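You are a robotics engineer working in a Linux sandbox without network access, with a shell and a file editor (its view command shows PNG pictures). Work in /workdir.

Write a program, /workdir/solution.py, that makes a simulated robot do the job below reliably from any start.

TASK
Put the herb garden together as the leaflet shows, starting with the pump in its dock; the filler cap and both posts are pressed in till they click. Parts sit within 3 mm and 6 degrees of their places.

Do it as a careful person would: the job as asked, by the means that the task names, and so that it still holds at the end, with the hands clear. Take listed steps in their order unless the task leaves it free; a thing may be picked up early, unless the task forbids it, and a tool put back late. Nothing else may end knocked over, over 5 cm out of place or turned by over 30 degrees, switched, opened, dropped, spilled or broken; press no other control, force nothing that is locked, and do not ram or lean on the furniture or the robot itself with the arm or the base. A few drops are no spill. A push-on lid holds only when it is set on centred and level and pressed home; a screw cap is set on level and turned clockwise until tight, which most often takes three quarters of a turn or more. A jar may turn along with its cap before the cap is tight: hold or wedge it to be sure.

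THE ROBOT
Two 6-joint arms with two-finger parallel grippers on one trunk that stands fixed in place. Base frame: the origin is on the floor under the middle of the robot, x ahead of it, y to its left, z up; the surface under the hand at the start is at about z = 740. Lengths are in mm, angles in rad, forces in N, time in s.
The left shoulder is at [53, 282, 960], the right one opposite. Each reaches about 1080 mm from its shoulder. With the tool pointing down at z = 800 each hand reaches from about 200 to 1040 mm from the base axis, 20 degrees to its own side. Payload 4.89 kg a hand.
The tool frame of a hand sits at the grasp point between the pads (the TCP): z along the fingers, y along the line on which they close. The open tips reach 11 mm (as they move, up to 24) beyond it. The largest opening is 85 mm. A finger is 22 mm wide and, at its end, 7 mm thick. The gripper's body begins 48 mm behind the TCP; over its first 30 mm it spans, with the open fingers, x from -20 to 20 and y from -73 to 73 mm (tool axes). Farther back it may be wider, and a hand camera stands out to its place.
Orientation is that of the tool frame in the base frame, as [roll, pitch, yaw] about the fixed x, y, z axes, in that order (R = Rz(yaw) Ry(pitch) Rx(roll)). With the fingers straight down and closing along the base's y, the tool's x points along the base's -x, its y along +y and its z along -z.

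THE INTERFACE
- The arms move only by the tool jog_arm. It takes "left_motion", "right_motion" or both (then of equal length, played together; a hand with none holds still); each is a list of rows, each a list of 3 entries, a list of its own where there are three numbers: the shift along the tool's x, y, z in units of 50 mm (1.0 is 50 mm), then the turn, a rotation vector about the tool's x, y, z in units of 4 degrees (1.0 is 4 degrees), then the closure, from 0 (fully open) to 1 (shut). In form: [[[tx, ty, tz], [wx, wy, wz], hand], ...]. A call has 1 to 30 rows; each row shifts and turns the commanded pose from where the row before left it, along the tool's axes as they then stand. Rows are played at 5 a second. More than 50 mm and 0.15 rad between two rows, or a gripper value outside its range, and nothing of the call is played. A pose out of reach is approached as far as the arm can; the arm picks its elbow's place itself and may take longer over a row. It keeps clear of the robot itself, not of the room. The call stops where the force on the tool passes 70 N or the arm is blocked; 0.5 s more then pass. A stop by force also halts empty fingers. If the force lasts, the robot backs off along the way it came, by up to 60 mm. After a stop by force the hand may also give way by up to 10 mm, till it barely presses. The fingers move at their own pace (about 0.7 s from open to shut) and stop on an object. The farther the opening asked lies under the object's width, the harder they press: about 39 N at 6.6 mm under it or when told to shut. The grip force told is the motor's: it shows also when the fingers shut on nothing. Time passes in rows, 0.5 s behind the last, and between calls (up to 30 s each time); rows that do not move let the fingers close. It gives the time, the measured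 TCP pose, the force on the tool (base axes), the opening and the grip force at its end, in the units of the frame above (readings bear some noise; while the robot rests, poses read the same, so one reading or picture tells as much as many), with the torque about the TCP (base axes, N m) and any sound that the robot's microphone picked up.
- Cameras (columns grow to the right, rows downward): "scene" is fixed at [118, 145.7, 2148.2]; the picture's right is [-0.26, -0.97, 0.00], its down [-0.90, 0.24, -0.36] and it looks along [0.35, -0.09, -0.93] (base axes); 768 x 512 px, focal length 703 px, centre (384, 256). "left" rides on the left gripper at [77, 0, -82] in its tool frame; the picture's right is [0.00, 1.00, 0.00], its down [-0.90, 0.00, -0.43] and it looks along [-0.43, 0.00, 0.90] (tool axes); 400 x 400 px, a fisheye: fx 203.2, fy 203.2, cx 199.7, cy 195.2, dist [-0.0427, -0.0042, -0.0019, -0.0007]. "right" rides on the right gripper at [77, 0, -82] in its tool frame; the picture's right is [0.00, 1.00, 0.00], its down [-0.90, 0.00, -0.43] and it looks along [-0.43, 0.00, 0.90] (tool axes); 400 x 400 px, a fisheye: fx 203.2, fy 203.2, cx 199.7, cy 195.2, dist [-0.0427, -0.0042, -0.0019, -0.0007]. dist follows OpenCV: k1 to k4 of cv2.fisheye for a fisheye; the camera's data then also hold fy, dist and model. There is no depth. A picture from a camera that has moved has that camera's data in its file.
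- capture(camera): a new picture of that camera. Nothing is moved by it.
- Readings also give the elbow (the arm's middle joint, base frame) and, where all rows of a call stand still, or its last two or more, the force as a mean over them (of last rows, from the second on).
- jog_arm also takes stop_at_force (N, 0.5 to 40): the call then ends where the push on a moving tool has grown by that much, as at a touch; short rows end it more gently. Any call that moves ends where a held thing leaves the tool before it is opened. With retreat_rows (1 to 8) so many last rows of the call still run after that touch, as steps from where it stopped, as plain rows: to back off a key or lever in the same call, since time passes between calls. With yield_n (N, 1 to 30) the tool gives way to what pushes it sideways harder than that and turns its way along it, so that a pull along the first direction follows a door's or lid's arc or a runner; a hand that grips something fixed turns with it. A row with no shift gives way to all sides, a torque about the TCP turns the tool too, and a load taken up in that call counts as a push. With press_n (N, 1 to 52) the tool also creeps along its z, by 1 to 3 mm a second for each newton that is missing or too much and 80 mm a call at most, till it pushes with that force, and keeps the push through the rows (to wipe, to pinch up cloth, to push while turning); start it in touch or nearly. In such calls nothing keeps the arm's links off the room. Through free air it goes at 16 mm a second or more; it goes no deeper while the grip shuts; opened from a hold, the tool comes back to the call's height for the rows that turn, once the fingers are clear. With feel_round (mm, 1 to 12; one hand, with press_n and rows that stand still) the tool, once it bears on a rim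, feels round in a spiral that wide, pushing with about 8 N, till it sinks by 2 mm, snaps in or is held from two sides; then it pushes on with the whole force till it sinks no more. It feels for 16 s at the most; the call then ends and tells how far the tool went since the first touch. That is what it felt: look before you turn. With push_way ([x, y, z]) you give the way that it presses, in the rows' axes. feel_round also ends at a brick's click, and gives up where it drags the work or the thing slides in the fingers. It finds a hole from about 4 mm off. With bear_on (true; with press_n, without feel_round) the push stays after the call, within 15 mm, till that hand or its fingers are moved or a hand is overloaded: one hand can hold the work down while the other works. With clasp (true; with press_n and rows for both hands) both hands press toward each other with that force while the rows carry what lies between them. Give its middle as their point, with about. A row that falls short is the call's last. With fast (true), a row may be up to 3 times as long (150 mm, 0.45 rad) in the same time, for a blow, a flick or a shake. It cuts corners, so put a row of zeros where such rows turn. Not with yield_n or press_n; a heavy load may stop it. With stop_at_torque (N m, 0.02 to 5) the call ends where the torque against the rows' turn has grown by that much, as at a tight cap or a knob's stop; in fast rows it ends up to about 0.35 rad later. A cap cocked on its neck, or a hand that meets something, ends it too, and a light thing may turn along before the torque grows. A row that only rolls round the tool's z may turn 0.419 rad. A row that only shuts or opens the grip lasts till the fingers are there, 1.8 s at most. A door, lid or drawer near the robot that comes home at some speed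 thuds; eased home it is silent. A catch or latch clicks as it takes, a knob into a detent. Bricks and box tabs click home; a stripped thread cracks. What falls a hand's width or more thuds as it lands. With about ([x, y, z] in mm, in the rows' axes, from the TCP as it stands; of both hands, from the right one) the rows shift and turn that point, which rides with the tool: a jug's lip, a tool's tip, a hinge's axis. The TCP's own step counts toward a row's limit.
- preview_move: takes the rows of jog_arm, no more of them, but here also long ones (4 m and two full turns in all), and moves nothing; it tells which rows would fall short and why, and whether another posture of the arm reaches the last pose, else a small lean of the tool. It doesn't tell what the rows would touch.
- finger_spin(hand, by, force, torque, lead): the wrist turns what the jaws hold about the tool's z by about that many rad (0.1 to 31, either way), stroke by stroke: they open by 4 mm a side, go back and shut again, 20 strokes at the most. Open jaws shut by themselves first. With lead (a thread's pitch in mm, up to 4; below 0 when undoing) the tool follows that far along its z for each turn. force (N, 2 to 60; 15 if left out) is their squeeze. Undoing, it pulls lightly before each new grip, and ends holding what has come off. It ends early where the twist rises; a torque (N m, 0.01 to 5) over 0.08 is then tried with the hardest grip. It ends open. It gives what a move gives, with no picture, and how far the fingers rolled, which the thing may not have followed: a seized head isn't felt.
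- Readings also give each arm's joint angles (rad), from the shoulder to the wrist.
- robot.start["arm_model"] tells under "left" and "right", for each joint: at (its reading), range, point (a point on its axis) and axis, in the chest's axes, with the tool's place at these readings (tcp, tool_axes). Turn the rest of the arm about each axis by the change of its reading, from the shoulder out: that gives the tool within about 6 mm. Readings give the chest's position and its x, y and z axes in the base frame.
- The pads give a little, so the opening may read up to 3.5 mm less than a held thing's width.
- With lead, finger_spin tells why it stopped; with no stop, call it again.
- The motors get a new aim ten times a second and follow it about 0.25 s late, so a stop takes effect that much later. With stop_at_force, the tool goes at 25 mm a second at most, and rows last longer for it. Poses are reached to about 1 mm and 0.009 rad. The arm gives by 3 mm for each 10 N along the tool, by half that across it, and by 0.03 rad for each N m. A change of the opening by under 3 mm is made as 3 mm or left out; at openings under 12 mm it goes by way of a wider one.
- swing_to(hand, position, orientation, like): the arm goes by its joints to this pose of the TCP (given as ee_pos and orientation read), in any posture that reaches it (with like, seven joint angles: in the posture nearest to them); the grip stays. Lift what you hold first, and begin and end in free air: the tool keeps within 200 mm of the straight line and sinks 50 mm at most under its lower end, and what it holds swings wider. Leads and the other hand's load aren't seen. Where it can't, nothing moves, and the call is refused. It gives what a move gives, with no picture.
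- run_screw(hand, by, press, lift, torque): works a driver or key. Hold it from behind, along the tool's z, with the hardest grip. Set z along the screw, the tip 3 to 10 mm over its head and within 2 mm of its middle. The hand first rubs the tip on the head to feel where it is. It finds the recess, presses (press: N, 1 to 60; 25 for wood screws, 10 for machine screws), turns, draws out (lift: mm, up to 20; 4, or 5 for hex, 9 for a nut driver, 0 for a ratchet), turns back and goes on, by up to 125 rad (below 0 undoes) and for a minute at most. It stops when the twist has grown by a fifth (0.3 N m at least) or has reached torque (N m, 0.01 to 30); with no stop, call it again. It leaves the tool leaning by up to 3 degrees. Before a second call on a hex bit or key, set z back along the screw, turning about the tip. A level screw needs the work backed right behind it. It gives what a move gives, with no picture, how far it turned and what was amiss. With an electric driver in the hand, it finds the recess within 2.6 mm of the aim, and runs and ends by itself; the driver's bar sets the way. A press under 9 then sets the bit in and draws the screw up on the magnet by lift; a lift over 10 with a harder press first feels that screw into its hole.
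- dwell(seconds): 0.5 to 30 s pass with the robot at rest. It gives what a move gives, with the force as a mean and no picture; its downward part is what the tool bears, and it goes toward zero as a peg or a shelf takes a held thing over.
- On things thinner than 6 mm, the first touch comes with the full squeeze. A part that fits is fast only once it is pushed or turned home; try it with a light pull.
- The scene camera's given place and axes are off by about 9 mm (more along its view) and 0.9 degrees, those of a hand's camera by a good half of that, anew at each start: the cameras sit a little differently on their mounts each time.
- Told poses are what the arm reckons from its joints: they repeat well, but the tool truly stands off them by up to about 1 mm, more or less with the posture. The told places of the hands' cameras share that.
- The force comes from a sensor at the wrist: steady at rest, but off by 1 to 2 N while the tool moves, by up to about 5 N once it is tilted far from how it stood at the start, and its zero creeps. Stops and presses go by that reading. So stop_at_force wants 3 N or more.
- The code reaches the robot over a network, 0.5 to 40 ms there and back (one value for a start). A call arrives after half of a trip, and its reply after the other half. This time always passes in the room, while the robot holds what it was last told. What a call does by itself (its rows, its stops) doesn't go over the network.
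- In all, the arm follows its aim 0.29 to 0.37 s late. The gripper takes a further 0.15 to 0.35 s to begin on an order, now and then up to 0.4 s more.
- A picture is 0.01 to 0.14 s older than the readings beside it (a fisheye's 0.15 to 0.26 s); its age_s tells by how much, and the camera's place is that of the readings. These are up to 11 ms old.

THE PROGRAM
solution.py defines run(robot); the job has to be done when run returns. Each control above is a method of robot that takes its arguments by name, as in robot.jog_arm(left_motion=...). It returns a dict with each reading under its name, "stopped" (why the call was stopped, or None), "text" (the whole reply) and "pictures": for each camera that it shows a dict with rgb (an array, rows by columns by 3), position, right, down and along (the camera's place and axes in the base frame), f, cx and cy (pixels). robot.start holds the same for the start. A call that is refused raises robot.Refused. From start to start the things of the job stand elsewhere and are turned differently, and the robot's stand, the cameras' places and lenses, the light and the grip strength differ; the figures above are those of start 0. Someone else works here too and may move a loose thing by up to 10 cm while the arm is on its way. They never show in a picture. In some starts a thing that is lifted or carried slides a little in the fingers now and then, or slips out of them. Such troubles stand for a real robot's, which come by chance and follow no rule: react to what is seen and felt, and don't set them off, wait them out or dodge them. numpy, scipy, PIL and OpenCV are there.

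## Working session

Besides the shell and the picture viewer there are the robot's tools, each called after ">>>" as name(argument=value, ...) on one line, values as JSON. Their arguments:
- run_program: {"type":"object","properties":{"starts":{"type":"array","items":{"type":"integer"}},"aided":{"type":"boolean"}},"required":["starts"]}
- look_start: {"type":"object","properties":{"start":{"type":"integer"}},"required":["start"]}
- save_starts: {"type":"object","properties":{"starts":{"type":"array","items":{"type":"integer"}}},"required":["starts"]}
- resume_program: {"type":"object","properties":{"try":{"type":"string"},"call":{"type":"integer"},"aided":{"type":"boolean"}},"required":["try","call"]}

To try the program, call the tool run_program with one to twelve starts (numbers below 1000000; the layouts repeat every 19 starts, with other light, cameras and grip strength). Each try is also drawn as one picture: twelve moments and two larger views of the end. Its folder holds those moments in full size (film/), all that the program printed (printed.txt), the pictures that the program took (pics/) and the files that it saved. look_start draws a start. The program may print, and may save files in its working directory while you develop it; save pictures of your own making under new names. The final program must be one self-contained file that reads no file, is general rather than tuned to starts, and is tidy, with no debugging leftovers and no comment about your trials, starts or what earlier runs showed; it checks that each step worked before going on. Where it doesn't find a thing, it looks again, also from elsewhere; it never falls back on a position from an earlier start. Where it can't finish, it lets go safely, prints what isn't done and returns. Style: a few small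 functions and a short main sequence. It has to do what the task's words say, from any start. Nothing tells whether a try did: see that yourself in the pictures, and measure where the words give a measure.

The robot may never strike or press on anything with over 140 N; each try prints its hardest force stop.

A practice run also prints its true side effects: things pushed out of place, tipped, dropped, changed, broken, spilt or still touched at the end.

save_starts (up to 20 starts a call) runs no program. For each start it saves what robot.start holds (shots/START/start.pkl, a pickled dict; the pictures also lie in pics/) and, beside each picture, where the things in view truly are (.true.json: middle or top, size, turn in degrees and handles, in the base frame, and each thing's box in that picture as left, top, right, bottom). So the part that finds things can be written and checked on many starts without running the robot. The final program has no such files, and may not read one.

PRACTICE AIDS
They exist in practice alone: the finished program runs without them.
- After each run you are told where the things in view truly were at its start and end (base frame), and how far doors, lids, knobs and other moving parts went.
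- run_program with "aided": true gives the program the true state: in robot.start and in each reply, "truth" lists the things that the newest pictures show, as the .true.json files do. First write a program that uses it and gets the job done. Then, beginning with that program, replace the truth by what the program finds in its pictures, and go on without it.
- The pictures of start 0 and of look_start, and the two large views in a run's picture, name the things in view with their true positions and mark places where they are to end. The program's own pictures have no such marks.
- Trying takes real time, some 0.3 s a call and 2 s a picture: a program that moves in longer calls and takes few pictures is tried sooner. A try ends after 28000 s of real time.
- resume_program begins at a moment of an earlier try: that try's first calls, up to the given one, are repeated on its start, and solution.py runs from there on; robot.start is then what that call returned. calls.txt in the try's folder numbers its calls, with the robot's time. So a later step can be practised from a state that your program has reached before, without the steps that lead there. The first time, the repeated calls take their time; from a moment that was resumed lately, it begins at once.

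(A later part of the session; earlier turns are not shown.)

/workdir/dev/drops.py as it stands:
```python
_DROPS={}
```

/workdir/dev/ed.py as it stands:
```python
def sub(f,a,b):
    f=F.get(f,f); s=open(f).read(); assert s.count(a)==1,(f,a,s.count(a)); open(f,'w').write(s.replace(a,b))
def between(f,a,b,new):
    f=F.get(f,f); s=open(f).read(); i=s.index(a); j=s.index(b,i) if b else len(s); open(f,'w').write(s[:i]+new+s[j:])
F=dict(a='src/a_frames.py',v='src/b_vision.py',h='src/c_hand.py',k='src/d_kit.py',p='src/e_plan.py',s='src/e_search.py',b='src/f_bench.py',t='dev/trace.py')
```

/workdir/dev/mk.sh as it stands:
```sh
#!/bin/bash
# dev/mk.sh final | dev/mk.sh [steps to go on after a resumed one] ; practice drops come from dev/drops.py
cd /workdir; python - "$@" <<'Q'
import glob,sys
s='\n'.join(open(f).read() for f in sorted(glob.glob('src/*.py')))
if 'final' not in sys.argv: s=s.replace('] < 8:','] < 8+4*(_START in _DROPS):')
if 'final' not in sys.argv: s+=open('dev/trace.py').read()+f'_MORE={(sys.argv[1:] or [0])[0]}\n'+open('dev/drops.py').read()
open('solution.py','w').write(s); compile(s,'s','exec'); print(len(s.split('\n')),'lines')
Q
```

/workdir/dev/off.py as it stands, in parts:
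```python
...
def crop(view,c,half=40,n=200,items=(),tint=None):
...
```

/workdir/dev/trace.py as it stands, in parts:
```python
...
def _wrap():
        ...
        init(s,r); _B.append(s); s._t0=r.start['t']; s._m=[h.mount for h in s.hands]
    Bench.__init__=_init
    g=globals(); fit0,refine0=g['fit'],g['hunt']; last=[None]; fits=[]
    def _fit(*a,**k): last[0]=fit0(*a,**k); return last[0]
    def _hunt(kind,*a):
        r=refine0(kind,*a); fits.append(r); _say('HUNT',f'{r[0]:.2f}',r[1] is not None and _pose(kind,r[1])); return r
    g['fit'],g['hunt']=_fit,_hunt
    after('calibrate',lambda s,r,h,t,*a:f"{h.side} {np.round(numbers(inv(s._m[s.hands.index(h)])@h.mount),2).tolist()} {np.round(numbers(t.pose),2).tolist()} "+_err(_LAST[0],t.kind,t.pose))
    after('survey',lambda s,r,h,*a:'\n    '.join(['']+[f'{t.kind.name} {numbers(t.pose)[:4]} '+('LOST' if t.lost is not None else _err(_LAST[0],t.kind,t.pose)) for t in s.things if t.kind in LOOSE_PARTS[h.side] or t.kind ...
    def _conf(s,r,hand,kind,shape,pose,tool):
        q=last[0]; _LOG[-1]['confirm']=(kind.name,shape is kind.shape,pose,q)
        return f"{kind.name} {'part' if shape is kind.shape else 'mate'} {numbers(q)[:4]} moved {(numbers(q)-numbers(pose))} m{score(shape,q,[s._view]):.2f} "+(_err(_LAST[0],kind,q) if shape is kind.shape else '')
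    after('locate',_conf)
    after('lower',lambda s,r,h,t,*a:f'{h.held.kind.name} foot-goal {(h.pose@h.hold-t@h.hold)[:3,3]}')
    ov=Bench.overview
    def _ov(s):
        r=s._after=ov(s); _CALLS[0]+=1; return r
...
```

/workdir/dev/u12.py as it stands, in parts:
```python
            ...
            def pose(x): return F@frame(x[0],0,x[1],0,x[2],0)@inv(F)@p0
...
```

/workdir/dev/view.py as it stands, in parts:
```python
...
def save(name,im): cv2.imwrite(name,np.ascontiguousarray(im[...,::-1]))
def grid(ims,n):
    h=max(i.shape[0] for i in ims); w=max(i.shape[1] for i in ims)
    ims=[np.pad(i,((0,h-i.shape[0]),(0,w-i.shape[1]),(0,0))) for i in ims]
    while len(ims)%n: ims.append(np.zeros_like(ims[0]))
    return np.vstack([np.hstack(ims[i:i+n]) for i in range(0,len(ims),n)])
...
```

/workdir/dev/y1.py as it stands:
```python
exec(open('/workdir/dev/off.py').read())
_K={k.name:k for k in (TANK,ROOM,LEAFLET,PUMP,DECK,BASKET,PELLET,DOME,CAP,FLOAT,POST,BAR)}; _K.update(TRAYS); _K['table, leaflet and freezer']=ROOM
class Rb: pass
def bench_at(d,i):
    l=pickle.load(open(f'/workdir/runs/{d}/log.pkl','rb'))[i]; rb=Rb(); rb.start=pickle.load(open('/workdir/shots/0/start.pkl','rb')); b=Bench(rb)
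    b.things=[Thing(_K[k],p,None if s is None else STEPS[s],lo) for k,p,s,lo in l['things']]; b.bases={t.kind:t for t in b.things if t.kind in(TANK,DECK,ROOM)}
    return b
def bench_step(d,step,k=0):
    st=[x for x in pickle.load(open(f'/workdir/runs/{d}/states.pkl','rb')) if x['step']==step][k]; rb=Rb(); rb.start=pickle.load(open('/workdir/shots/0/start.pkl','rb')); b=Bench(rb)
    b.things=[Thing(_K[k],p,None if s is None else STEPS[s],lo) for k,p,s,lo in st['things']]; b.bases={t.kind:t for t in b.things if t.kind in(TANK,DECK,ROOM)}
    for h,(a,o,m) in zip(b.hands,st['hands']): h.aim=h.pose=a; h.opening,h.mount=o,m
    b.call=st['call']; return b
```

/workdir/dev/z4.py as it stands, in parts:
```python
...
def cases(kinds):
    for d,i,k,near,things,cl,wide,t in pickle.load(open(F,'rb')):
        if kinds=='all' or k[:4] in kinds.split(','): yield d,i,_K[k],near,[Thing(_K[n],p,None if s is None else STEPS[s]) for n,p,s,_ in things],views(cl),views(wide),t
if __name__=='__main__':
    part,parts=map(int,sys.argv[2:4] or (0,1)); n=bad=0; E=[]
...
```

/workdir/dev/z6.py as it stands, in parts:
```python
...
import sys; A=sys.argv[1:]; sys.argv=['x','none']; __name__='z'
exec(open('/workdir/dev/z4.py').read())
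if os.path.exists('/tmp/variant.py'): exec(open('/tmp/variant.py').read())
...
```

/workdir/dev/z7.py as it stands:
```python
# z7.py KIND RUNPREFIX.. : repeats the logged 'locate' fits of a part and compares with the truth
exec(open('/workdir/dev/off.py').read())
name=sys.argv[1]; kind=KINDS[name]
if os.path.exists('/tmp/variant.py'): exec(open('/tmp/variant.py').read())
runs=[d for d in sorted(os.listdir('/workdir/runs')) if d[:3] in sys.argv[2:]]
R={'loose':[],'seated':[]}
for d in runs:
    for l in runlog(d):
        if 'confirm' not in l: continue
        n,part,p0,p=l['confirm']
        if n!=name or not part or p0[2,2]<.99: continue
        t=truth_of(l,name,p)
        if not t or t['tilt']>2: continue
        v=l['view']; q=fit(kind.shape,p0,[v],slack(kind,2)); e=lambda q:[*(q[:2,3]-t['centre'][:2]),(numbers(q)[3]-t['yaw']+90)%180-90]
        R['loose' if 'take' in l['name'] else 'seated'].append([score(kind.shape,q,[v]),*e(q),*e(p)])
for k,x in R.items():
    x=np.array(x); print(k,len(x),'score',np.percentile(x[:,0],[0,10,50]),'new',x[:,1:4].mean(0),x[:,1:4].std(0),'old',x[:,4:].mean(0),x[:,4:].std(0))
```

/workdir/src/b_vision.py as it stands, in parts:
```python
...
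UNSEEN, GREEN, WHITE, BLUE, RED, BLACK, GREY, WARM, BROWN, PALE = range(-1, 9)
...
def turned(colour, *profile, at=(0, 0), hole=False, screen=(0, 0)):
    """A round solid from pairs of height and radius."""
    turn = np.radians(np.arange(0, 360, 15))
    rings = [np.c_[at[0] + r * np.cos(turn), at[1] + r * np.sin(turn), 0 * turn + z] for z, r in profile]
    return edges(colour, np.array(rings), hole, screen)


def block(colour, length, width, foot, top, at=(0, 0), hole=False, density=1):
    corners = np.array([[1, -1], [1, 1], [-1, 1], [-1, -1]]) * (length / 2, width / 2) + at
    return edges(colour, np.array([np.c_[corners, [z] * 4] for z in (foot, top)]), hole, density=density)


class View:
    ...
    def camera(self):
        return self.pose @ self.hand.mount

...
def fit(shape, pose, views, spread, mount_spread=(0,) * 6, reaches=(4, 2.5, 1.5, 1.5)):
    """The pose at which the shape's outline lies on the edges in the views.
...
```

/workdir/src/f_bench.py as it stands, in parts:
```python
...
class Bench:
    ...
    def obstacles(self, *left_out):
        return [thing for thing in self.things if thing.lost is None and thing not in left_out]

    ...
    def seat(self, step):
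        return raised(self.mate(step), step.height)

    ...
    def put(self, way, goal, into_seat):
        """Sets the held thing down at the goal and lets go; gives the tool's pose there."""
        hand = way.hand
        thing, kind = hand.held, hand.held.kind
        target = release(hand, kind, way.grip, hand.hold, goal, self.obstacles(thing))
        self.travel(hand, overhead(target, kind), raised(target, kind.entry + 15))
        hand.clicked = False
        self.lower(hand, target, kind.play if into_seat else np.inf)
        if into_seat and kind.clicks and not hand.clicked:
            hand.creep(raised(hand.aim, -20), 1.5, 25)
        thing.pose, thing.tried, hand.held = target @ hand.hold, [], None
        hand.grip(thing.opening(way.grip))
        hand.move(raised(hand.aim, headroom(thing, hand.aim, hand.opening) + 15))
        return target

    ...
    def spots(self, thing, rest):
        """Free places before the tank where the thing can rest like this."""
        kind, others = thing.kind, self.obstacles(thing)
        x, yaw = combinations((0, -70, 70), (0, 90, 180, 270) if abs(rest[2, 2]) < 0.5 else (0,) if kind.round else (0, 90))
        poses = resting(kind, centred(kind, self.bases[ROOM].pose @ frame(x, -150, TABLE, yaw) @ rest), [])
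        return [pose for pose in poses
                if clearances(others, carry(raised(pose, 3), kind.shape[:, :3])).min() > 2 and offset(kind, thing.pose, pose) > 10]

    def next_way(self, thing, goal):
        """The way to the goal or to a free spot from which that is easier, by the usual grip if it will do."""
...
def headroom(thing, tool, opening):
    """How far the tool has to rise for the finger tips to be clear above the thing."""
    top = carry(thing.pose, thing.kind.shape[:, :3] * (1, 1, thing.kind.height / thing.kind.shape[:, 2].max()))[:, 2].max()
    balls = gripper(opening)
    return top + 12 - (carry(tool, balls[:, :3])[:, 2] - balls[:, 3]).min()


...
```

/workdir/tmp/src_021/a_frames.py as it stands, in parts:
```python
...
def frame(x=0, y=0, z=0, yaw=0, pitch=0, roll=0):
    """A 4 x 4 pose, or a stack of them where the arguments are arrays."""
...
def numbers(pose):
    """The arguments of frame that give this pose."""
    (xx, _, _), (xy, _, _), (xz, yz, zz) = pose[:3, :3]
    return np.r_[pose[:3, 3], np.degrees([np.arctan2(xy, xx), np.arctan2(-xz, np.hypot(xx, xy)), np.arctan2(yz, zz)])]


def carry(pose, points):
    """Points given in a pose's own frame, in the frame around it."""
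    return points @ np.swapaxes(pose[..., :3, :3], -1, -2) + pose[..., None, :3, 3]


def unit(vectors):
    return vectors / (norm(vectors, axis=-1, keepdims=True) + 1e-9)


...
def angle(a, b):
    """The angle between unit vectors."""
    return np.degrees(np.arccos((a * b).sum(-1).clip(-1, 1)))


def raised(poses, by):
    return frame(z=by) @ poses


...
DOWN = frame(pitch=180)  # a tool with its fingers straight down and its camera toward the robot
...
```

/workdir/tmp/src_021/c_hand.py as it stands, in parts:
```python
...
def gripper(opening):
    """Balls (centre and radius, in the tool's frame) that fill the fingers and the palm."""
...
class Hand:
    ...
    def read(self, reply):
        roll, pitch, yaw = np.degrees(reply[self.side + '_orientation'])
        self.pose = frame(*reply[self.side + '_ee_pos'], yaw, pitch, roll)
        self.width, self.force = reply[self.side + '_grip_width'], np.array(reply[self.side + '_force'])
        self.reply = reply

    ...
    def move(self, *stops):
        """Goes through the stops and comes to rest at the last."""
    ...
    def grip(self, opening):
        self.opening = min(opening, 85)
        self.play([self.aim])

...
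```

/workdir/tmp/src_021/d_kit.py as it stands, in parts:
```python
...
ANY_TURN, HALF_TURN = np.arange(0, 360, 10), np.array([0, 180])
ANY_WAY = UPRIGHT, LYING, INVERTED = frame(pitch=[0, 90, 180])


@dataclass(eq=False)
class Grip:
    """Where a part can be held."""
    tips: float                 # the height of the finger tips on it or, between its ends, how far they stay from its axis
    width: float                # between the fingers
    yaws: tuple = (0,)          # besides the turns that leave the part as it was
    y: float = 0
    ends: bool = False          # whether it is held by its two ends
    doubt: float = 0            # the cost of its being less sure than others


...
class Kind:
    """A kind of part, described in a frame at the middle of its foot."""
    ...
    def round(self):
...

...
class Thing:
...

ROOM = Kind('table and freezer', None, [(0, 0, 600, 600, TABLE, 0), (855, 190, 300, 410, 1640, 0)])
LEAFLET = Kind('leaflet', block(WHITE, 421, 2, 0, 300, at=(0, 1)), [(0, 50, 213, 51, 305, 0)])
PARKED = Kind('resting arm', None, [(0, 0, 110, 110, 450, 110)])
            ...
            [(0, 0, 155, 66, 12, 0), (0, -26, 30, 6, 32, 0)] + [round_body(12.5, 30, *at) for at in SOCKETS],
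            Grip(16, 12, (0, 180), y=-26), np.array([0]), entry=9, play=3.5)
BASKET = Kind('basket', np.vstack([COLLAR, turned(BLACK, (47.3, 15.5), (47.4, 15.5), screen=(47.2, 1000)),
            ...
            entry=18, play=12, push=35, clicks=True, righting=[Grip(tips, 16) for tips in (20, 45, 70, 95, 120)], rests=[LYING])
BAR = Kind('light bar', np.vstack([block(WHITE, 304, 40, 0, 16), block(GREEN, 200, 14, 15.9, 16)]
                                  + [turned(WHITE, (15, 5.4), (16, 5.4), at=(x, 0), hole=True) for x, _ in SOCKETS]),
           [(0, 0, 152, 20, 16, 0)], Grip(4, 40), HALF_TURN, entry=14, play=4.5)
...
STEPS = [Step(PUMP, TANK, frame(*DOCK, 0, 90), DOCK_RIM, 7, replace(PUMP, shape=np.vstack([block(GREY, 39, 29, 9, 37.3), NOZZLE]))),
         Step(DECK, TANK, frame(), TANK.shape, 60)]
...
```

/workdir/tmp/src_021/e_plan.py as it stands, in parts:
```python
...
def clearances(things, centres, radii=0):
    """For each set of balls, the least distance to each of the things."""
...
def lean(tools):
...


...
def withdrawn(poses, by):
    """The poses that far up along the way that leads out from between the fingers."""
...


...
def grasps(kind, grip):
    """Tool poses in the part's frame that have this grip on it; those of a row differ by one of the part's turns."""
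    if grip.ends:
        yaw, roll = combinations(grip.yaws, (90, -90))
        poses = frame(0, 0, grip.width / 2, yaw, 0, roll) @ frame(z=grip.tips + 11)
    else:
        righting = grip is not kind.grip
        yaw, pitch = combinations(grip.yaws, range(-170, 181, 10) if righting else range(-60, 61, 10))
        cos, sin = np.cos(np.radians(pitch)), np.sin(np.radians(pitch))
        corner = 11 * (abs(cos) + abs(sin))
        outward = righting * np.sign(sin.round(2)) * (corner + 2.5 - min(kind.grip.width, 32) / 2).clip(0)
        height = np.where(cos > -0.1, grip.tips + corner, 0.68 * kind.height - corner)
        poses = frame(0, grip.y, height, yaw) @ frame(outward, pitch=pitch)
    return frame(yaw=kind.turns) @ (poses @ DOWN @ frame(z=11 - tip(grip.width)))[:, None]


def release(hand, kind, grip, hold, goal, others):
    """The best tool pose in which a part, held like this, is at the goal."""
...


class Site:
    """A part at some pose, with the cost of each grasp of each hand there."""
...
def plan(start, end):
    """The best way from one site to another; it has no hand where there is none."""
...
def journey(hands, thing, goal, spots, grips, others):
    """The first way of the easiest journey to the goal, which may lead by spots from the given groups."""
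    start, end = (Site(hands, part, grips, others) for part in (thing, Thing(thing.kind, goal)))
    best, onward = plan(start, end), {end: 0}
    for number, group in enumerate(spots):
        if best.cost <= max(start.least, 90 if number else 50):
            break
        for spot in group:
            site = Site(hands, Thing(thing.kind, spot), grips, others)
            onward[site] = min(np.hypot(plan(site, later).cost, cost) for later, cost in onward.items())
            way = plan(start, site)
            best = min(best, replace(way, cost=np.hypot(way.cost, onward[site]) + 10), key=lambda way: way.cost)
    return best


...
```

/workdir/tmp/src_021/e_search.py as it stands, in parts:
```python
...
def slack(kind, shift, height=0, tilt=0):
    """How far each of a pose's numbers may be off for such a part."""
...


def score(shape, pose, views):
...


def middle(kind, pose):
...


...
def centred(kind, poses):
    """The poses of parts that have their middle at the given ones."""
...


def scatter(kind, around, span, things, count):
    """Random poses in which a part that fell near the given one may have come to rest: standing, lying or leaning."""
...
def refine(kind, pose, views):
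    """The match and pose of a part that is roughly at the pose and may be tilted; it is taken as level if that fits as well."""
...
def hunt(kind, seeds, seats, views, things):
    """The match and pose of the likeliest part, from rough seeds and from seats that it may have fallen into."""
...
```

View /tmp/a.png

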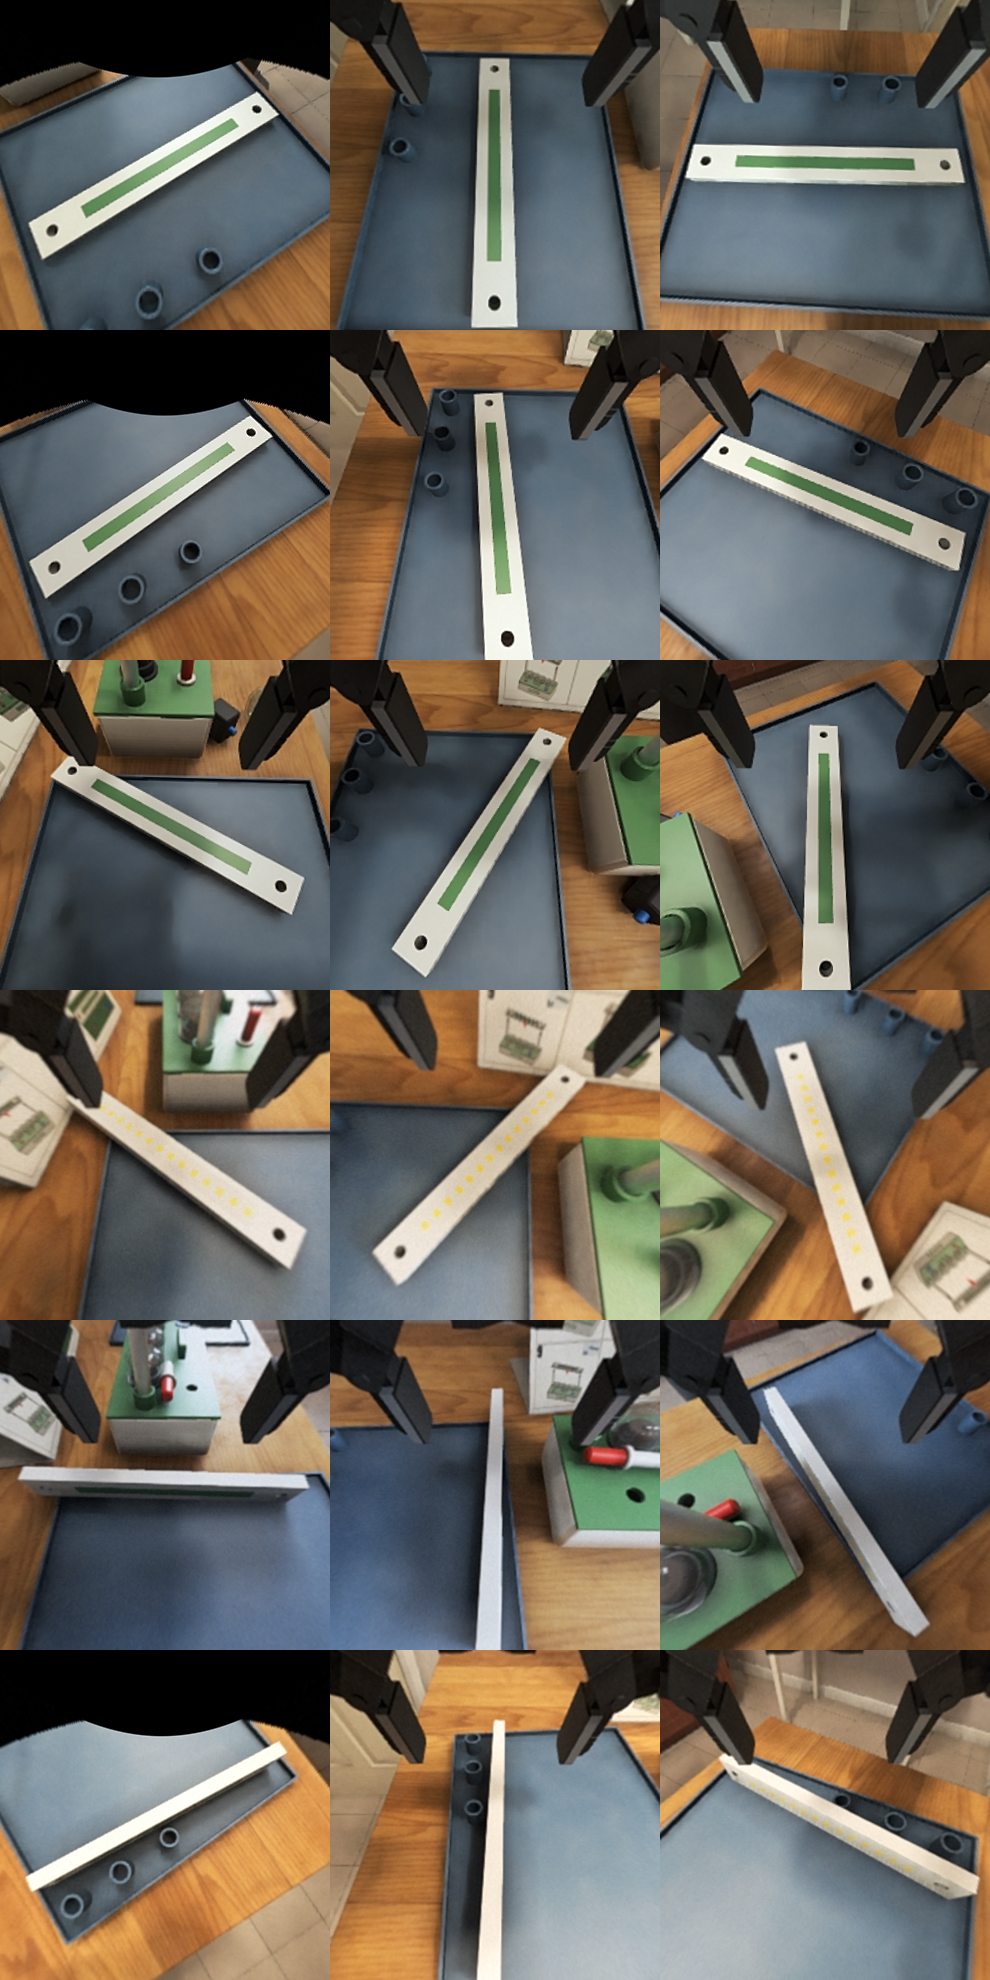

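```bash
cd /workdir; export OMP_NUM_THREADS=1; python - <<'Q'
exec(open('dev/ed.py').read())
sub('v',"def block(colour, length, width, foot, top, at=(0, 0), hole=False, density=1):","def block(colour, length, width, foot, top, at=(0, 0), hole=False, screen=(0, 0), density=1):")
sub('v',"for z in (foot, top)]), hole, density=density)","for z in (foot, top)]), hole, screen, density)")
between('k',"BAR = Kind(","LOOSE_PARTS","""BAR = Kind('light bar', np.vstack([block(WHITE, 304, 40, 0, 16), block(GREEN, 200, 14, 15.9, 16, screen=(8, 1000)),
                                   block(BLUE, 210, 6, 0, 0.1, hole=True, screen=(8, 1000))]
                                  + [turned(WHITE, (z, 5.4), (z + 1, 5.4), at=(x, 0), hole=True, screen=(8, 1000))
                                     for x, _ in SOCKETS for z in (0, 15)]),
           [(0, 0, 152, 20, 16, 0)], Grip(4, 40), HALF_TURN,
           entry=14, play=4.5, righting=[Grip(5, 16, ends=True)], rests=[UPRIGHT, LEANING])

""")
sub('k',"ANY_WAY = UPRIGHT, LYING, INVERTED = frame(pitch=[0, 90, 180])\n","ANY_WAY = UPRIGHT, LYING, INVERTED = frame(pitch=[0, 90, 180])\nLEANING = frame(roll=48)  # a flat part that is let go like this settles upright\n")
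sub('p',"""            onward[site] = min(np.hypot(plan(site, later).cost, cost) for later, cost in onward.items())
""","""            settles = np.isclose(spot[2, 2], LEANING[2, 2])
            onward[site] = 60 if settles else min(np.hypot(plan(site, later).cost, cost) for later, cost in onward.items())
""")
sub('b',"if abs(rest[2, 2]) < 0.5 else","if abs(rest[2, 2]) < 0.9 else")
sub('b',"hand.move(raised(hand.aim, headroom(thing, hand.aim, hand.opening) + 15))","hand.move(withdrawn(hand.aim, headroom(thing, hand.aim, hand.opening) + 15))")
Q
cat > /tmp/q.py <<'Q'
s=open('/workdir/dev/z4.py').read()
import sys; sys.argv=['x','no']; exec(s[:s.index("if __name__")])
for d,i,kind,near,o,vs,wide,t in cases('ligh'):
    val,q=hunt(kind,np.vstack([[near],scatter(kind,near,6,o,6000)]),[],vs,o)
    c=frame(z=8); f=q@c@frame(pitch=180)@inv(c)
    print(d,i,t['tilt'],f'{val:.2f} {score(kind.shape,q,vs):.2f} flipped {refine(kind,f,vs)[0]:.2f}',middle(kind,q)-t['centre'],q[:3,2],flush=True)
Q
python -W ignore /tmp/q.py
```

```text
016_start41 221 0 1.05 0.99 flipped 0.79 [ 0.23  0.48 -1.36] [-0. -0.  1.]
016_start41 256 0 0.97 0.89 flipped 0.73 [ 0.8   1.1  -0.57] [ 0. -0.  1.]
016_start46 359 0 1.02 0.96 flipped 0.77 [-0.95 -1.15 -0.11] [-0.  0.  1.]
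016_start46 370 3 1.03 0.97 flipped 0.77 [ 0.67 -1.16 -1.69] [0. 0. 1.]
020_start65 276 177 0.96 0.90 flipped 0.80 [ 1.85 -1.24 -0.77] [ 0.  0. -1.]
020_start66 303 93 0.58 0.52 flipped 0.53 [0.61 0.37 0.03] [0.01 1.   0.  ]
020_start66 312 93 0.54 0.48 flipped 0.62 [0.18 0.72 1.97] [-0.01 -1.   -0.  ]
020_start66 327 93 0.73 0.80 flipped 0.67 [-0.42 -1.53  1.04] [ 0.02  0.96 -0.29]
021_start310 128 90 0.70 0.64 flipped 0.67 [-0.49 -1.51  0.4 ] [0.02 1.   0.  ]
021_start310 134 90 0.71 0.65 flipped 0.68 [-0.55 -1.39  0.31] [0.03 1.   0.  ]
021_start310 146 90 0.60 0.54 flipped 0.58 [-0.38 -1.59  1.02] [0.02 1.   0.  ]
```

```bash
cd /workdir; export OMP_NUM_THREADS=1; cat > /tmp/q.py <<'Q'
s=open('/workdir/dev/z4.py').read()
import sys; sys.argv=['x','no']; exec(s[:s.index("if __name__")])
ims=[]
for d,i,kind,near,o,vs,wide,t in cases('ligh'):
    if not 80<t['tilt']<100 or i in(327,134): continue
    p=centred(kind,frame(*t['centre'],t['yaw'],0,-t['tilt'])); q=fit(kind.shape,p,vs,slack(kind,2,2,2))
    print(d,i,[[f'{score(kind.shape[kind.shape[:,9]==c],q,[v]):.2f}' for v in vs] for c in (WHITE,GREEN,BLUE)],[f'{90-angle(unit(v.camera()[:3,3]-q[:3,3]),q[:3,2]):.0f}' for v in vs])
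    ims+=[crop(v,t['centre'],110,400,[(kind.shape,q)]) for v in vs]
save('/tmp/a.png',grid(ims,3))
Q
python -W ignore /tmp/q.py
```

```text
020_start66 303 [['0.42', '0.53', '0.57'], ['0.38', '0.00', '0.00'], ['0.00', '-0.01', '0.18']] ['29', '-2', '-12']
020_start66 312 [['0.62', '0.54', '0.57'], ['0.43', '0.00', '0.00'], ['0.00', '-0.00', '0.21']] ['23', '-2', '-12']
021_start310 128 [['0.53', '0.52', '0.94'], ['0.03', '0.00', '0.00'], ['0.00', '0.00', '0.61']] ['9', '-1', '-26']
021_start310 146 [['0.53', '0.52', '0.70'], ['0.00', '0.00', '0.00'], ['0.00', '-0.00', '0.39']] ['9', '-1', '-18']
```

View /tmp/a.png

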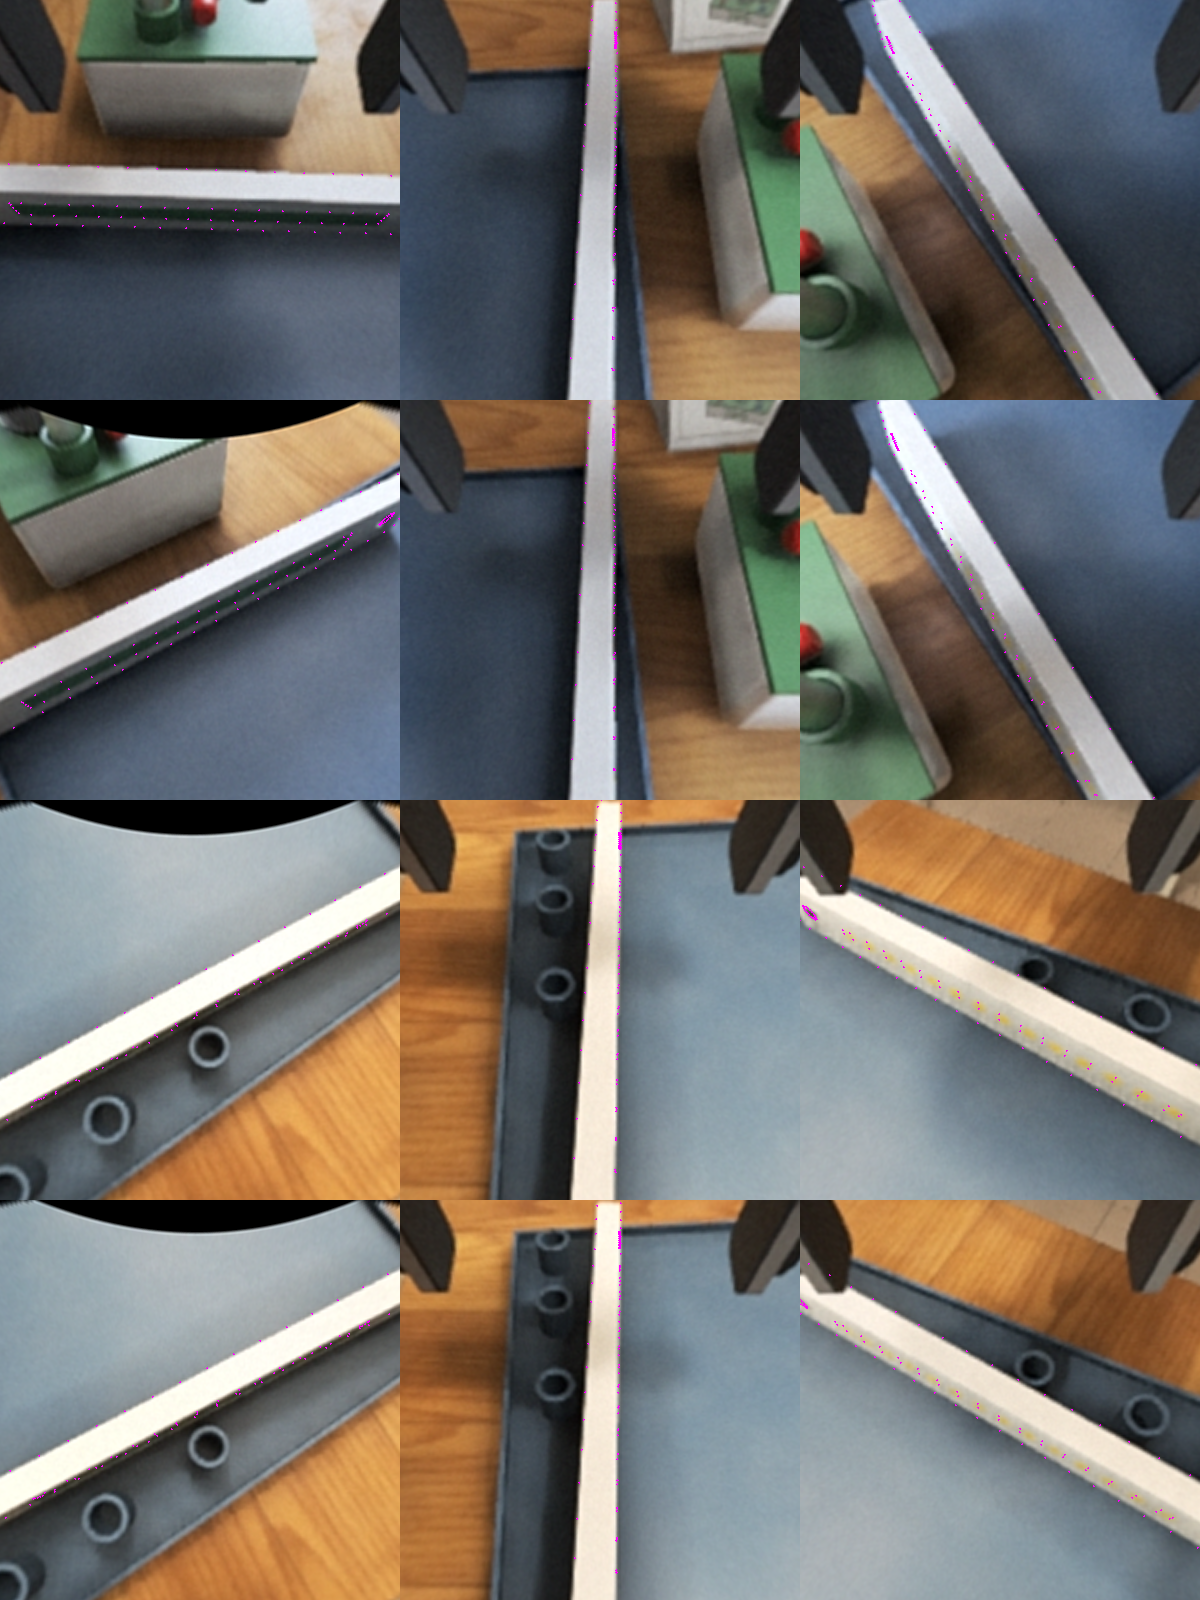

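```bash
cd /workdir; export OMP_NUM_THREADS=1; python - <<'Q'
exec(open('dev/ed.py').read())
between('k',"BAR = Kind(","           [(0, 0, 152","""BAR = Kind('light bar', np.vstack([block(WHITE, 304, 40, 0, 16, density=4), FACES_OF_BAR]),
""")
sub('k',"\nROOM = Kind(","""FACES_OF_BAR = np.vstack([block(GREEN, 200, 14, 15.9, 16, screen=(8, 1000), density=3),
                          block(BLUE, 205, 6, 0, 0.1, hole=True, screen=(8, 1000), density=3)]
                         + [turned(WHITE, (z, 5.4), (z + 1, 5.4), at=(x, 0), hole=True, screen=(8, 1000))
                            for x, _ in SOCKETS for z in (0, 15)])

ROOM = Kind(""")
Q
cat > /tmp/q.py <<'Q'
s=open('/workdir/dev/z4.py').read()
import sys; sys.argv=['x','no']; exec(s[:s.index("if __name__")])
for d,i,kind,near,o,vs,wide,t in cases('ligh'):
    val,q=hunt(kind,np.vstack([[near],scatter(kind,near,6,o,6000)]),[],vs,o)
    c=frame(z=8); f=q@c@frame(pitch=180)@inv(c)
    print(d,i,t['tilt'],f'{val:.2f} {score(kind.shape,q,vs):.2f} flipped {refine(kind,f,vs)[0]:.2f}',middle(kind,q)-t['centre'],q[:3,2],flush=True)
Q
python -W ignore /tmp/q.py & python -W ignore dev/z7.py 'light bar' 018 021; wait
```

```text
loose 19 score [0.98 0.98 0.99] new [-0.15 -0.11  0.01] [0.62 0.63 0.35] old [-0.82 -0.19  0.01] [0.7  0.66 0.35]
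seated 14 score [0.88 0.93 0.97] new [0.14 0.32 0.06] [0.41 1.01 0.3 ] old [0.04 0.22 0.04] [0.39 0.69 0.3 ]
016_start41 221 0 1.04 0.98 flipped 0.76 [ 0.21  0.48 -1.47] [-0.  0.  1.]
016_start41 256 0 0.94 0.86 flipped 0.67 [ 0.78  1.17 -0.32] [-0. -0.  1.]
016_start46 359 0 1.01 0.95 flipped 0.73 [-0.98 -1.16  0.  ] [ 0. -0.  1.]
016_start46 370 3 1.00 0.96 flipped 0.73 [ 0.7  -1.19 -1.91] [-0.  0.  1.]
020_start65 276 177 0.92 0.86 flipped 0.76 [ 2.17 -1.45 -0.59] [ 0. -0. -1.]
020_start66 303 93 0.67 0.61 flipped 0.70 [1.38 0.55 1.07] [-0.01 -1.   -0.  ]
020_start66 312 93 0.66 0.60 flipped 0.61 [-0.95  0.97  3.17] [0.01 1.   0.  ]
020_start66 327 93 0.70 0.77 flipped 0.66 [-0.44 -2.35  2.36] [ 0.02  0.96 -0.29]
021_start310 128 90 0.77 0.71 flipped 0.76 [-0.57 -1.07 -0.25] [0.02 1.   0.  ]
021_start310 134 90 0.77 0.71 flipped 0.75 [-0.44 -0.83 -0.67] [0.02 1.   0.  ]
021_start310 146 90 0.73 0.67 flipped 0.72 [-0.2  -1.09 -0.42] [-0.02 -1.    0.  ]
```

```bash
cd /workdir; export OMP_NUM_THREADS=1; cat > /tmp/q.py <<'Q'
s=open('/workdir/dev/z4.py').read()
import sys; sys.argv=['x','no']; exec(s[:s.index("if __name__")])
for d,i,kind,near,o,vs,wide,t in cases('ligh'):
  if t['tilt']>10:
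   for rep in range(2):
    val,q=hunt(kind,np.vstack([[near],scatter(kind,near,6,o,6000)]),[],vs,o)
    c=frame(z=8); f=q@c@frame(pitch=180)@inv(c)
    print(d,i,t['tilt'],f'{val:.2f} {score(kind.shape,q,vs):.2f} flipped {score(kind.shape,f,vs):.2f}',middle(kind,q)-t['centre'],q[:3,2],flush=True)
Q
python -W ignore /tmp/q.py
```

```text
020_start65 276 177 0.92 0.86 flipped 0.74 [ 2.16 -1.44 -0.6 ] [ 0.  0. -1.]
020_start65 276 177 0.92 0.86 flipped 0.74 [ 2.16 -1.44 -0.6 ] [-0. -0. -1.]
020_start66 303 93 0.71 0.65 flipped 0.60 [1.3  0.62 1.26] [0. 1. 0.]
020_start66 303 93 0.67 0.61 flipped 0.65 [1.36 0.54 1.01] [-0.01 -1.   -0.  ]
020_start66 312 93 0.66 0.60 flipped 0.55 [-0.87  0.94  3.18] [ 0.01  1.   -0.  ]
020_start66 312 93 0.67 0.61 flipped 0.56 [-0.4   0.96  2.42] [0.01 1.   0.  ]
020_start66 327 93 0.61 0.55 flipped 0.49 [-0.14 -0.79 -4.3 ] [0.01 1.   0.  ]
020_start66 327 93 0.75 0.82 flipped 0.79 [ 0.5  -1.17  2.04] [ 0.02  0.96 -0.28]
021_start310 128 90 0.77 0.71 flipped 0.70 [-0.58 -1.07 -0.25] [0.02 1.   0.  ]
021_start310 128 90 0.77 0.71 flipped 0.70 [-0.57 -1.07 -0.25] [ 0.02  1.   -0.  ]
021_start310 134 90 0.77 0.71 flipped 0.70 [-0.44 -0.83 -0.67] [ 0.02  1.   -0.  ]
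021_start310 134 90 0.77 0.71 flipped 0.70 [-0.44 -0.83 -0.67] [0.02 1.   0.  ]
021_start310 146 90 0.73 0.67 flipped 0.66 [-0.21 -1.09 -0.42] [-0.02 -1.    0.  ]
021_start310 146 90 0.73 0.67 flipped 0.66 [-0.21 -1.09 -0.42] [-0.02 -1.    0.  ]
```

```bash
cd /workdir; export OMP_NUM_THREADS=1; sed -i 's/block(GREEN, 200, 14, 15.9/block(BLACK, 200, 14, 15.9/' src/d_kit.py; python -W ignore /tmp/q.py & python -W ignore dev/z7.py 'light bar' 018 021; wait
```

```text
loose 19 score [0.98 0.99 1.  ] new [-0.15 -0.09  0.  ] [0.63 0.63 0.35] old [-0.82 -0.19  0.01] [0.7  0.66 0.35]
seated 14 score [0.92 0.96 0.99] new [0.16 0.26 0.05] [0.41 1.07 0.3 ] old [0.04 0.22 0.04] [0.39 0.69 0.3 ]
020_start65 276 177 0.91 0.85 flipped 0.67 [ 2.15 -1.43 -0.67] [ 0. -0. -1.]
020_start65 276 177 0.92 0.86 flipped 0.67 [ 2.16 -1.44 -0.6 ] [-0. -0. -1.]
020_start66 303 93 0.78 0.72 flipped 0.60 [1.2  0.73 0.01] [0.01 1.   0.  ]
020_start66 303 93 0.78 0.72 flipped 0.60 [ 1.19  0.73 -0.05] [ 0.01  1.   -0.  ]
020_start66 312 93 0.73 0.67 flipped 0.56 [-0.72  1.03  2.69] [0.01 1.   0.  ]
020_start66 312 93 0.73 0.67 flipped 0.56 [-0.71  1.03  2.71] [ 0.01  1.   -0.  ]
020_start66 327 93 0.62 0.56 flipped 0.46 [ 0.26 -0.76 -3.86] [0.01 1.   0.  ]
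020_start66 327 93 0.74 0.81 flipped 0.73 [-0.59 -1.27  1.18] [ 0.02  0.96 -0.28]
021_start310 128 90 0.74 0.68 flipped 0.65 [-0.65 -1.11 -0.16] [0.02 1.   0.  ]
021_start310 128 90 0.74 0.68 flipped 0.65 [-0.64 -1.11 -0.16] [ 0.02  1.   -0.  ]
021_start310 134 90 0.74 0.68 flipped 0.64 [-0.45 -0.87 -0.61] [ 0.02  1.   -0.  ]
021_start310 134 90 0.74 0.68 flipped 0.64 [-0.45 -0.87 -0.61] [ 0.02  1.   -0.  ]
021_start310 146 90 0.70 0.64 flipped 0.61 [-0.32 -1.13 -0.15] [ 0.02  1.   -0.  ]
021_start310 146 90 0.70 0.64 flipped 0.61 [-0.35 -1.14 -0.14] [ 0.02  1.   -0.  ]
```

```bash
cd /workdir; export OMP_NUM_THREADS=1; cat > /tmp/q.py <<'Q'
exec(open('/workdir/dev/y1.py').read())
for d in ('021_start310','020_start66'):
    b=bench_step(d,18,1); t=[t for t in b.things if t.kind is BAR][0]; print(d,b.call,numbers(t.pose))
    if t.pose[1,2]<0: t.pose=t.pose@frame(z=8)@frame(pitch=180)@frame(z=-8)
    t0=time.time(); w=b.next_way(t,b.seat(STEPS[18])); print(w.cost,w.hand.side,numbers(w.goal),numbers(t.pose@w.grasp@DOWN),lean(t.pose@w.grasp),time.time()-t0)
    print(numbers(release(w.hand,BAR,w.grip,inv(w.grasp),w.goal,b.obstacles(t))@DOWN))
Q
python -W ignore /tmp/q.py
```

```text
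021_start310 715 [855.69 407.95 763.68  -1.4   -0.    90.  ]Traceback (most recent call last):
  File "/workdir/src/c_hand.py", line 48, in play
    self.read(self.robot.jog_arm(**{self.side + '_motion': rows}, **options))
              ^^^^^^^^^^^^^^^^^^
AttributeError: 'Rb' object has no attribute 'jog_arm'

During handling of the above exception, another exception occurred:

Traceback (most recent call last):
  File "/tmp/q.py", line 5, in <module>
    t0=time.time(); w=b.next_way(t,b.seat(STEPS[18])); print(w.cost,w.hand.side,numbers(w.goal),numbers(t.pose@w.grasp@DOWN),lean(t.pose@w.grasp),time.time()-t0)
                      ~~~~~~~~~~^^^^^^^^^^^^^^^^^^^^^
  File "/workdir/src/f_bench.py", line 331, in next_way
    if not self.free(thing):
           ~~~~~~~~~^^^^^^^
  File "/workdir/src/f_bench.py", line 307, in free
    self.travel(hand, raised(start, 50), raised(start, 25))
    ~~~~~~~~~~~^^^^^^^^^^^^^^^^^^^^^^^^^^^^^^^^^^^^^^^^^^^^
  File "/workdir/src/f_bench.py", line 44, in travel
    hand.move(*route(hand, stops[0], self.hazards(hand.held)), *stops)
    ~~~~~~~~~^^^^^^^^^^^^^^^^^^^^^^^^^^^^^^^^^^^^^^^^^^^^^^^^^^^^^^^^^
  File "/workdir/src/c_hand.py", line 97, in move
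    if self.play(rows) or gap(self.pose, rows[-1]) > 20 or norm(self.force) > 14:
       ~~~~~~~~~^^^^^^
  File "/workdir/src/c_hand.py", line 49, in play
    except self.robot.Refused as refusal:
           ^^^^^^^^^^^^^^^^^^
AttributeError: 'Rb' object has no attribute 'Refused'
```

```bash
cd /workdir; export OMP_NUM_THREADS=1; cat > /tmp/q.py <<'Q'
exec(open('/workdir/dev/y1.py').read())
for d in ('021_start310','020_start66'):
    b=bench_step(d,18,1); t=[t for t in b.things if t.kind is BAR][0]; print(d,b.call,numbers(t.pose))
    if t.pose[1,2]<0: t.pose=t.pose@frame(z=8)@frame(pitch=180)@frame(z=-8)
    o=b.obstacles(t); g=BAR.righting
    print(grasps(BAR,g[0]).shape,Site(b.hands,t,g,o).costs.values())
    for sp in b.spots(t,LEANING):
        print(numbers(sp),[c.round().tolist() for c in Site(b.hands,Thing(BAR,sp),g,o).costs.values()])
        tl=(sp@grasps(BAR,g[0])).reshape(-1,4,4); tl=tl[lean(tl)<70]; balls=np.vstack([gripper(26),(83,0,-95,30)])
        print([(x.kind.name,round(float(c),1)) for x,c in zip(o+[Thing(BAR,sp)],clearances(o+[Thing(BAR,sp)],carry(tl[0],balls[:,:3]),balls[:,3])) if c<5])
Q
python -W ignore /tmp/q.py
```

```text
021_start310 715 [855.69 407.95 763.68  -1.4   -0.    90.  ]
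(2, 2, 4, 4) dict_values([array([[1005.  , 1419.93],
       [3706.71, 1005.  ]]), array([[ 1005.  , 47912.54],
       [47915.49,  1005.  ]])])
[756.29 -13.26 754.86 -90.05  -0.    48.  ] [[[1005.0, 20817.0], [20824.0, 1005.0]], [[1005.0, 18564.0], [18572.0, 1005.0]]]
[('tank', -5.3), ('deck', -6.5), ('filler cap', 1.4), ('light bar', 4.0)]
[744.4  -13.25 754.86  89.95  -0.    48.  ] [[[1005.0, 23.0], [24.0, 1005.0]], [[1005.0, 24.0], [23.0, 1005.0]]]
[('light bar', 4.0)]
020_start66 1141 [792.73 150.14 770.31  -1.26   0.   -90.  ]
(2, 2, 4, 4) dict_values([array([[  12.54, 1005.  ],
       [1005.  , 3919.12]]), array([[6196.33, 1005.  ],
       [1005.  , 6199.83]])])
[652.28 -64.49 754.86 -89.75  -0.    48.  ] [[[1005.0, 7122.0], [7116.0, 1005.0]], [[1005.0, 3993.0], [3989.0, 1005.0]]]
[('tank', -7.9), ('deck', -6.5), ('filler cap', 3.0), ('light bar', 4.0)]
[640.39 -64.54 754.86  90.25  -0.    48.  ] [[[1005.0, 22.0], [24.0, 1005.0]], [[1005.0, 24.0], [23.0, 1005.0]]]
[('light bar', 4.0)]
```

```bash
cd /workdir; export OMP_NUM_THREADS=1; python - <<'Q'
exec(open('dev/ed.py').read())
sub('k',"    y: float = 0\n","    at: tuple = (0, 0)          # its x and y\n")
sub('k',"(0, 180), y=-26)","(0, 180), at=(0, -26))")
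sub('k',"entry=14, play=4.5, righting=[Grip(5, 16, ends=True)], rests=[UPRIGHT, LEANING])","entry=14, play=4.5,\n           righting=[Grip(5, 16, range(-30, 31, 15), (x, 0), ends=True) for x in (0, -35, 35)], rests=[UPRIGHT, LEANING])")
sub('k',"Grip(4, 40), HALF_TURN,\n           entry=14","Grip(4, 40), HALF_TURN, entry=14")
sub('p',"frame(0, 0, grip.width / 2, yaw, 0, roll)","frame(*grip.at, grip.width / 2, yaw, 0, roll)")
sub('p',"frame(0, grip.y, height, yaw)","frame(*grip.at, height, yaw)")
Q
cat > /tmp/q.py <<'Q'
exec(open('/workdir/dev/y1.py').read())
for d in ('021_start310','020_start66'):
    b=bench_step(d,18,1); t=[t for t in b.things if t.kind is BAR][0]; print(d,b.call,numbers(t.pose))
    if t.pose[1,2]<0: t.pose=t.pose@frame(z=8)@frame(pitch=180)@frame(z=-8)
    t0=time.time(); w=b.next_way(t,b.seat(STEPS[18])); print(w.cost,w.hand.side,w.grip.at,numbers(w.goal),numbers(t.pose@w.grasp@DOWN),lean(t.pose@w.grasp),time.time()-t0)
    print(numbers(release(w.hand,BAR,w.grip,inv(w.grasp),w.goal,b.obstacles(t))@DOWN))
Q
python -W ignore /tmp/q.py; grep -n "STEP 18" runs/021_start310/trace.txt; dev/mk.sh
```

```text
021_start310 715 [855.69 407.95 763.68  -1.4   -0.    90.  ]
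79.54773580891022 left (-35, 0) [744.4  -13.25 754.86  89.95  -0.    48.  ] [820.51 400.81 792.92  -1.4   -0.    -0.  ] 0.0 0.23991799354553223
[730.81  21.76 781.95 -90.05  -0.    42.  ]
020_start66 1141 [792.73 150.14 770.31  -1.26   0.   -90.  ]
79.40323386419489 left (-35, 0) [640.39 -64.54 754.86  90.25  -0.    48.  ] [757.92 158.9  799.55  -1.26  -0.    -0.  ] 0.0 0.23101329803466797
[626.62 -29.6  781.95 -89.75  -0.    42.  ]
796:STEP 18 light bar at call 618
910:STEP 18 light bar at call 715
973:STEP 18 light bar at call 767
1034:STEP 18 light bar at call 817
1095:STEP 18 light bar at call 867
1157:STEP 18 light bar at call 918
1218:STEP 18 light bar at call 968
1280:STEP 18 light bar at call 1019
1479 lines
```

>>> resume_program(try="021_start310", call=715, aided=true)

```text
start 310: the program ran to its end; ended at 2795 s after 93 calls; force stops 0; side effects: none; picture: runs/022_start310/film.png
truly, at the start (base frame, mm): water pump middle [724.0, 414.0, 769.0], turned 5.0 degrees; grow deck middle [868.0, 254.0, 760.0], turned 5.0 degrees; grow basket middle [738.0, -263.0, 768.0], turned 132.0 degrees; peat pellet middle [711.0, -334.0, 771.0], turned 153.0 degrees; sprout dome middle [726.0, -449.0, 761.0], turned 143.0 degrees; grow basket middle [813.0, -269.0, 768.0], turned -86.0 degrees; peat pellet middle [820.0, -357.0, 771.0], turned -86.0 degrees; sprout dome middle [827.0, -445.0, 761.0], turned -86.0 degrees; grow basket middle [893.0, -263.0, 768.0], turned -86.0 degrees; peat pellet middle [867.0, -331.0, 771.0], turned -64.0 degrees; sprout dome middle [907.0, -439.0, 761.0], turned -86.0 degrees; grow basket middle [972.0, -245.0, 768.0], turned -40.0 degrees; peat pellet middle [932.0, -381.0, 771.0], turned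 -118.0 degrees; sprout dome middle [987.0, -432.0, 761.0], turned -86.0 degrees; float stick middle [864.0, 426.0, 784.0], turned -85.0 degrees; light bar middle [858.0, 372.0, 752.0], turned 5.0 degrees
truly, at the end (base frame, mm): grow deck middle [893.0, -12.0, 816.0], turned -90.0 degrees; grow basket middle [914.0, 72.0, 801.0], turned 153.0 degrees; peat pellet middle [915.0, 73.0, 807.0], turned -166.0 degrees; sprout dome middle [914.0, 72.0, 833.0], turned -161.0 degrees; grow basket middle [915.0, 16.0, 801.0], turned -35.0 degrees; peat pellet middle [915.0, 18.0, 807.0], turned -56.0 degrees; sprout dome middle [915.0, 17.0, 833.0], turned -27.0 degrees; grow basket middle [915.0, -39.0, 801.0], turned -66.0 degrees; peat pellet middle [915.0, -38.0, 807.0], turned -24.0 degrees; sprout dome middle [915.0, -39.0, 833.0], turned 37.0 degrees; grow basket middle [917.0, -95.0, 801.0], turned 2.0 degrees; peat pellet middle [916.0, -95.0, 807.0], turned -48.0 degrees; sprout dome middle [916.0, -94.0, 833.0], turned 9.0 degrees; float stick middle [856.0, 89.0, 808.0], turned -115.0 degrees; light bar middle [916.0, -11.0, 971.0], turned -89.0 degrees; filler cap middle [858.0, -112.0, 819.0], turned -64.0 degrees
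```

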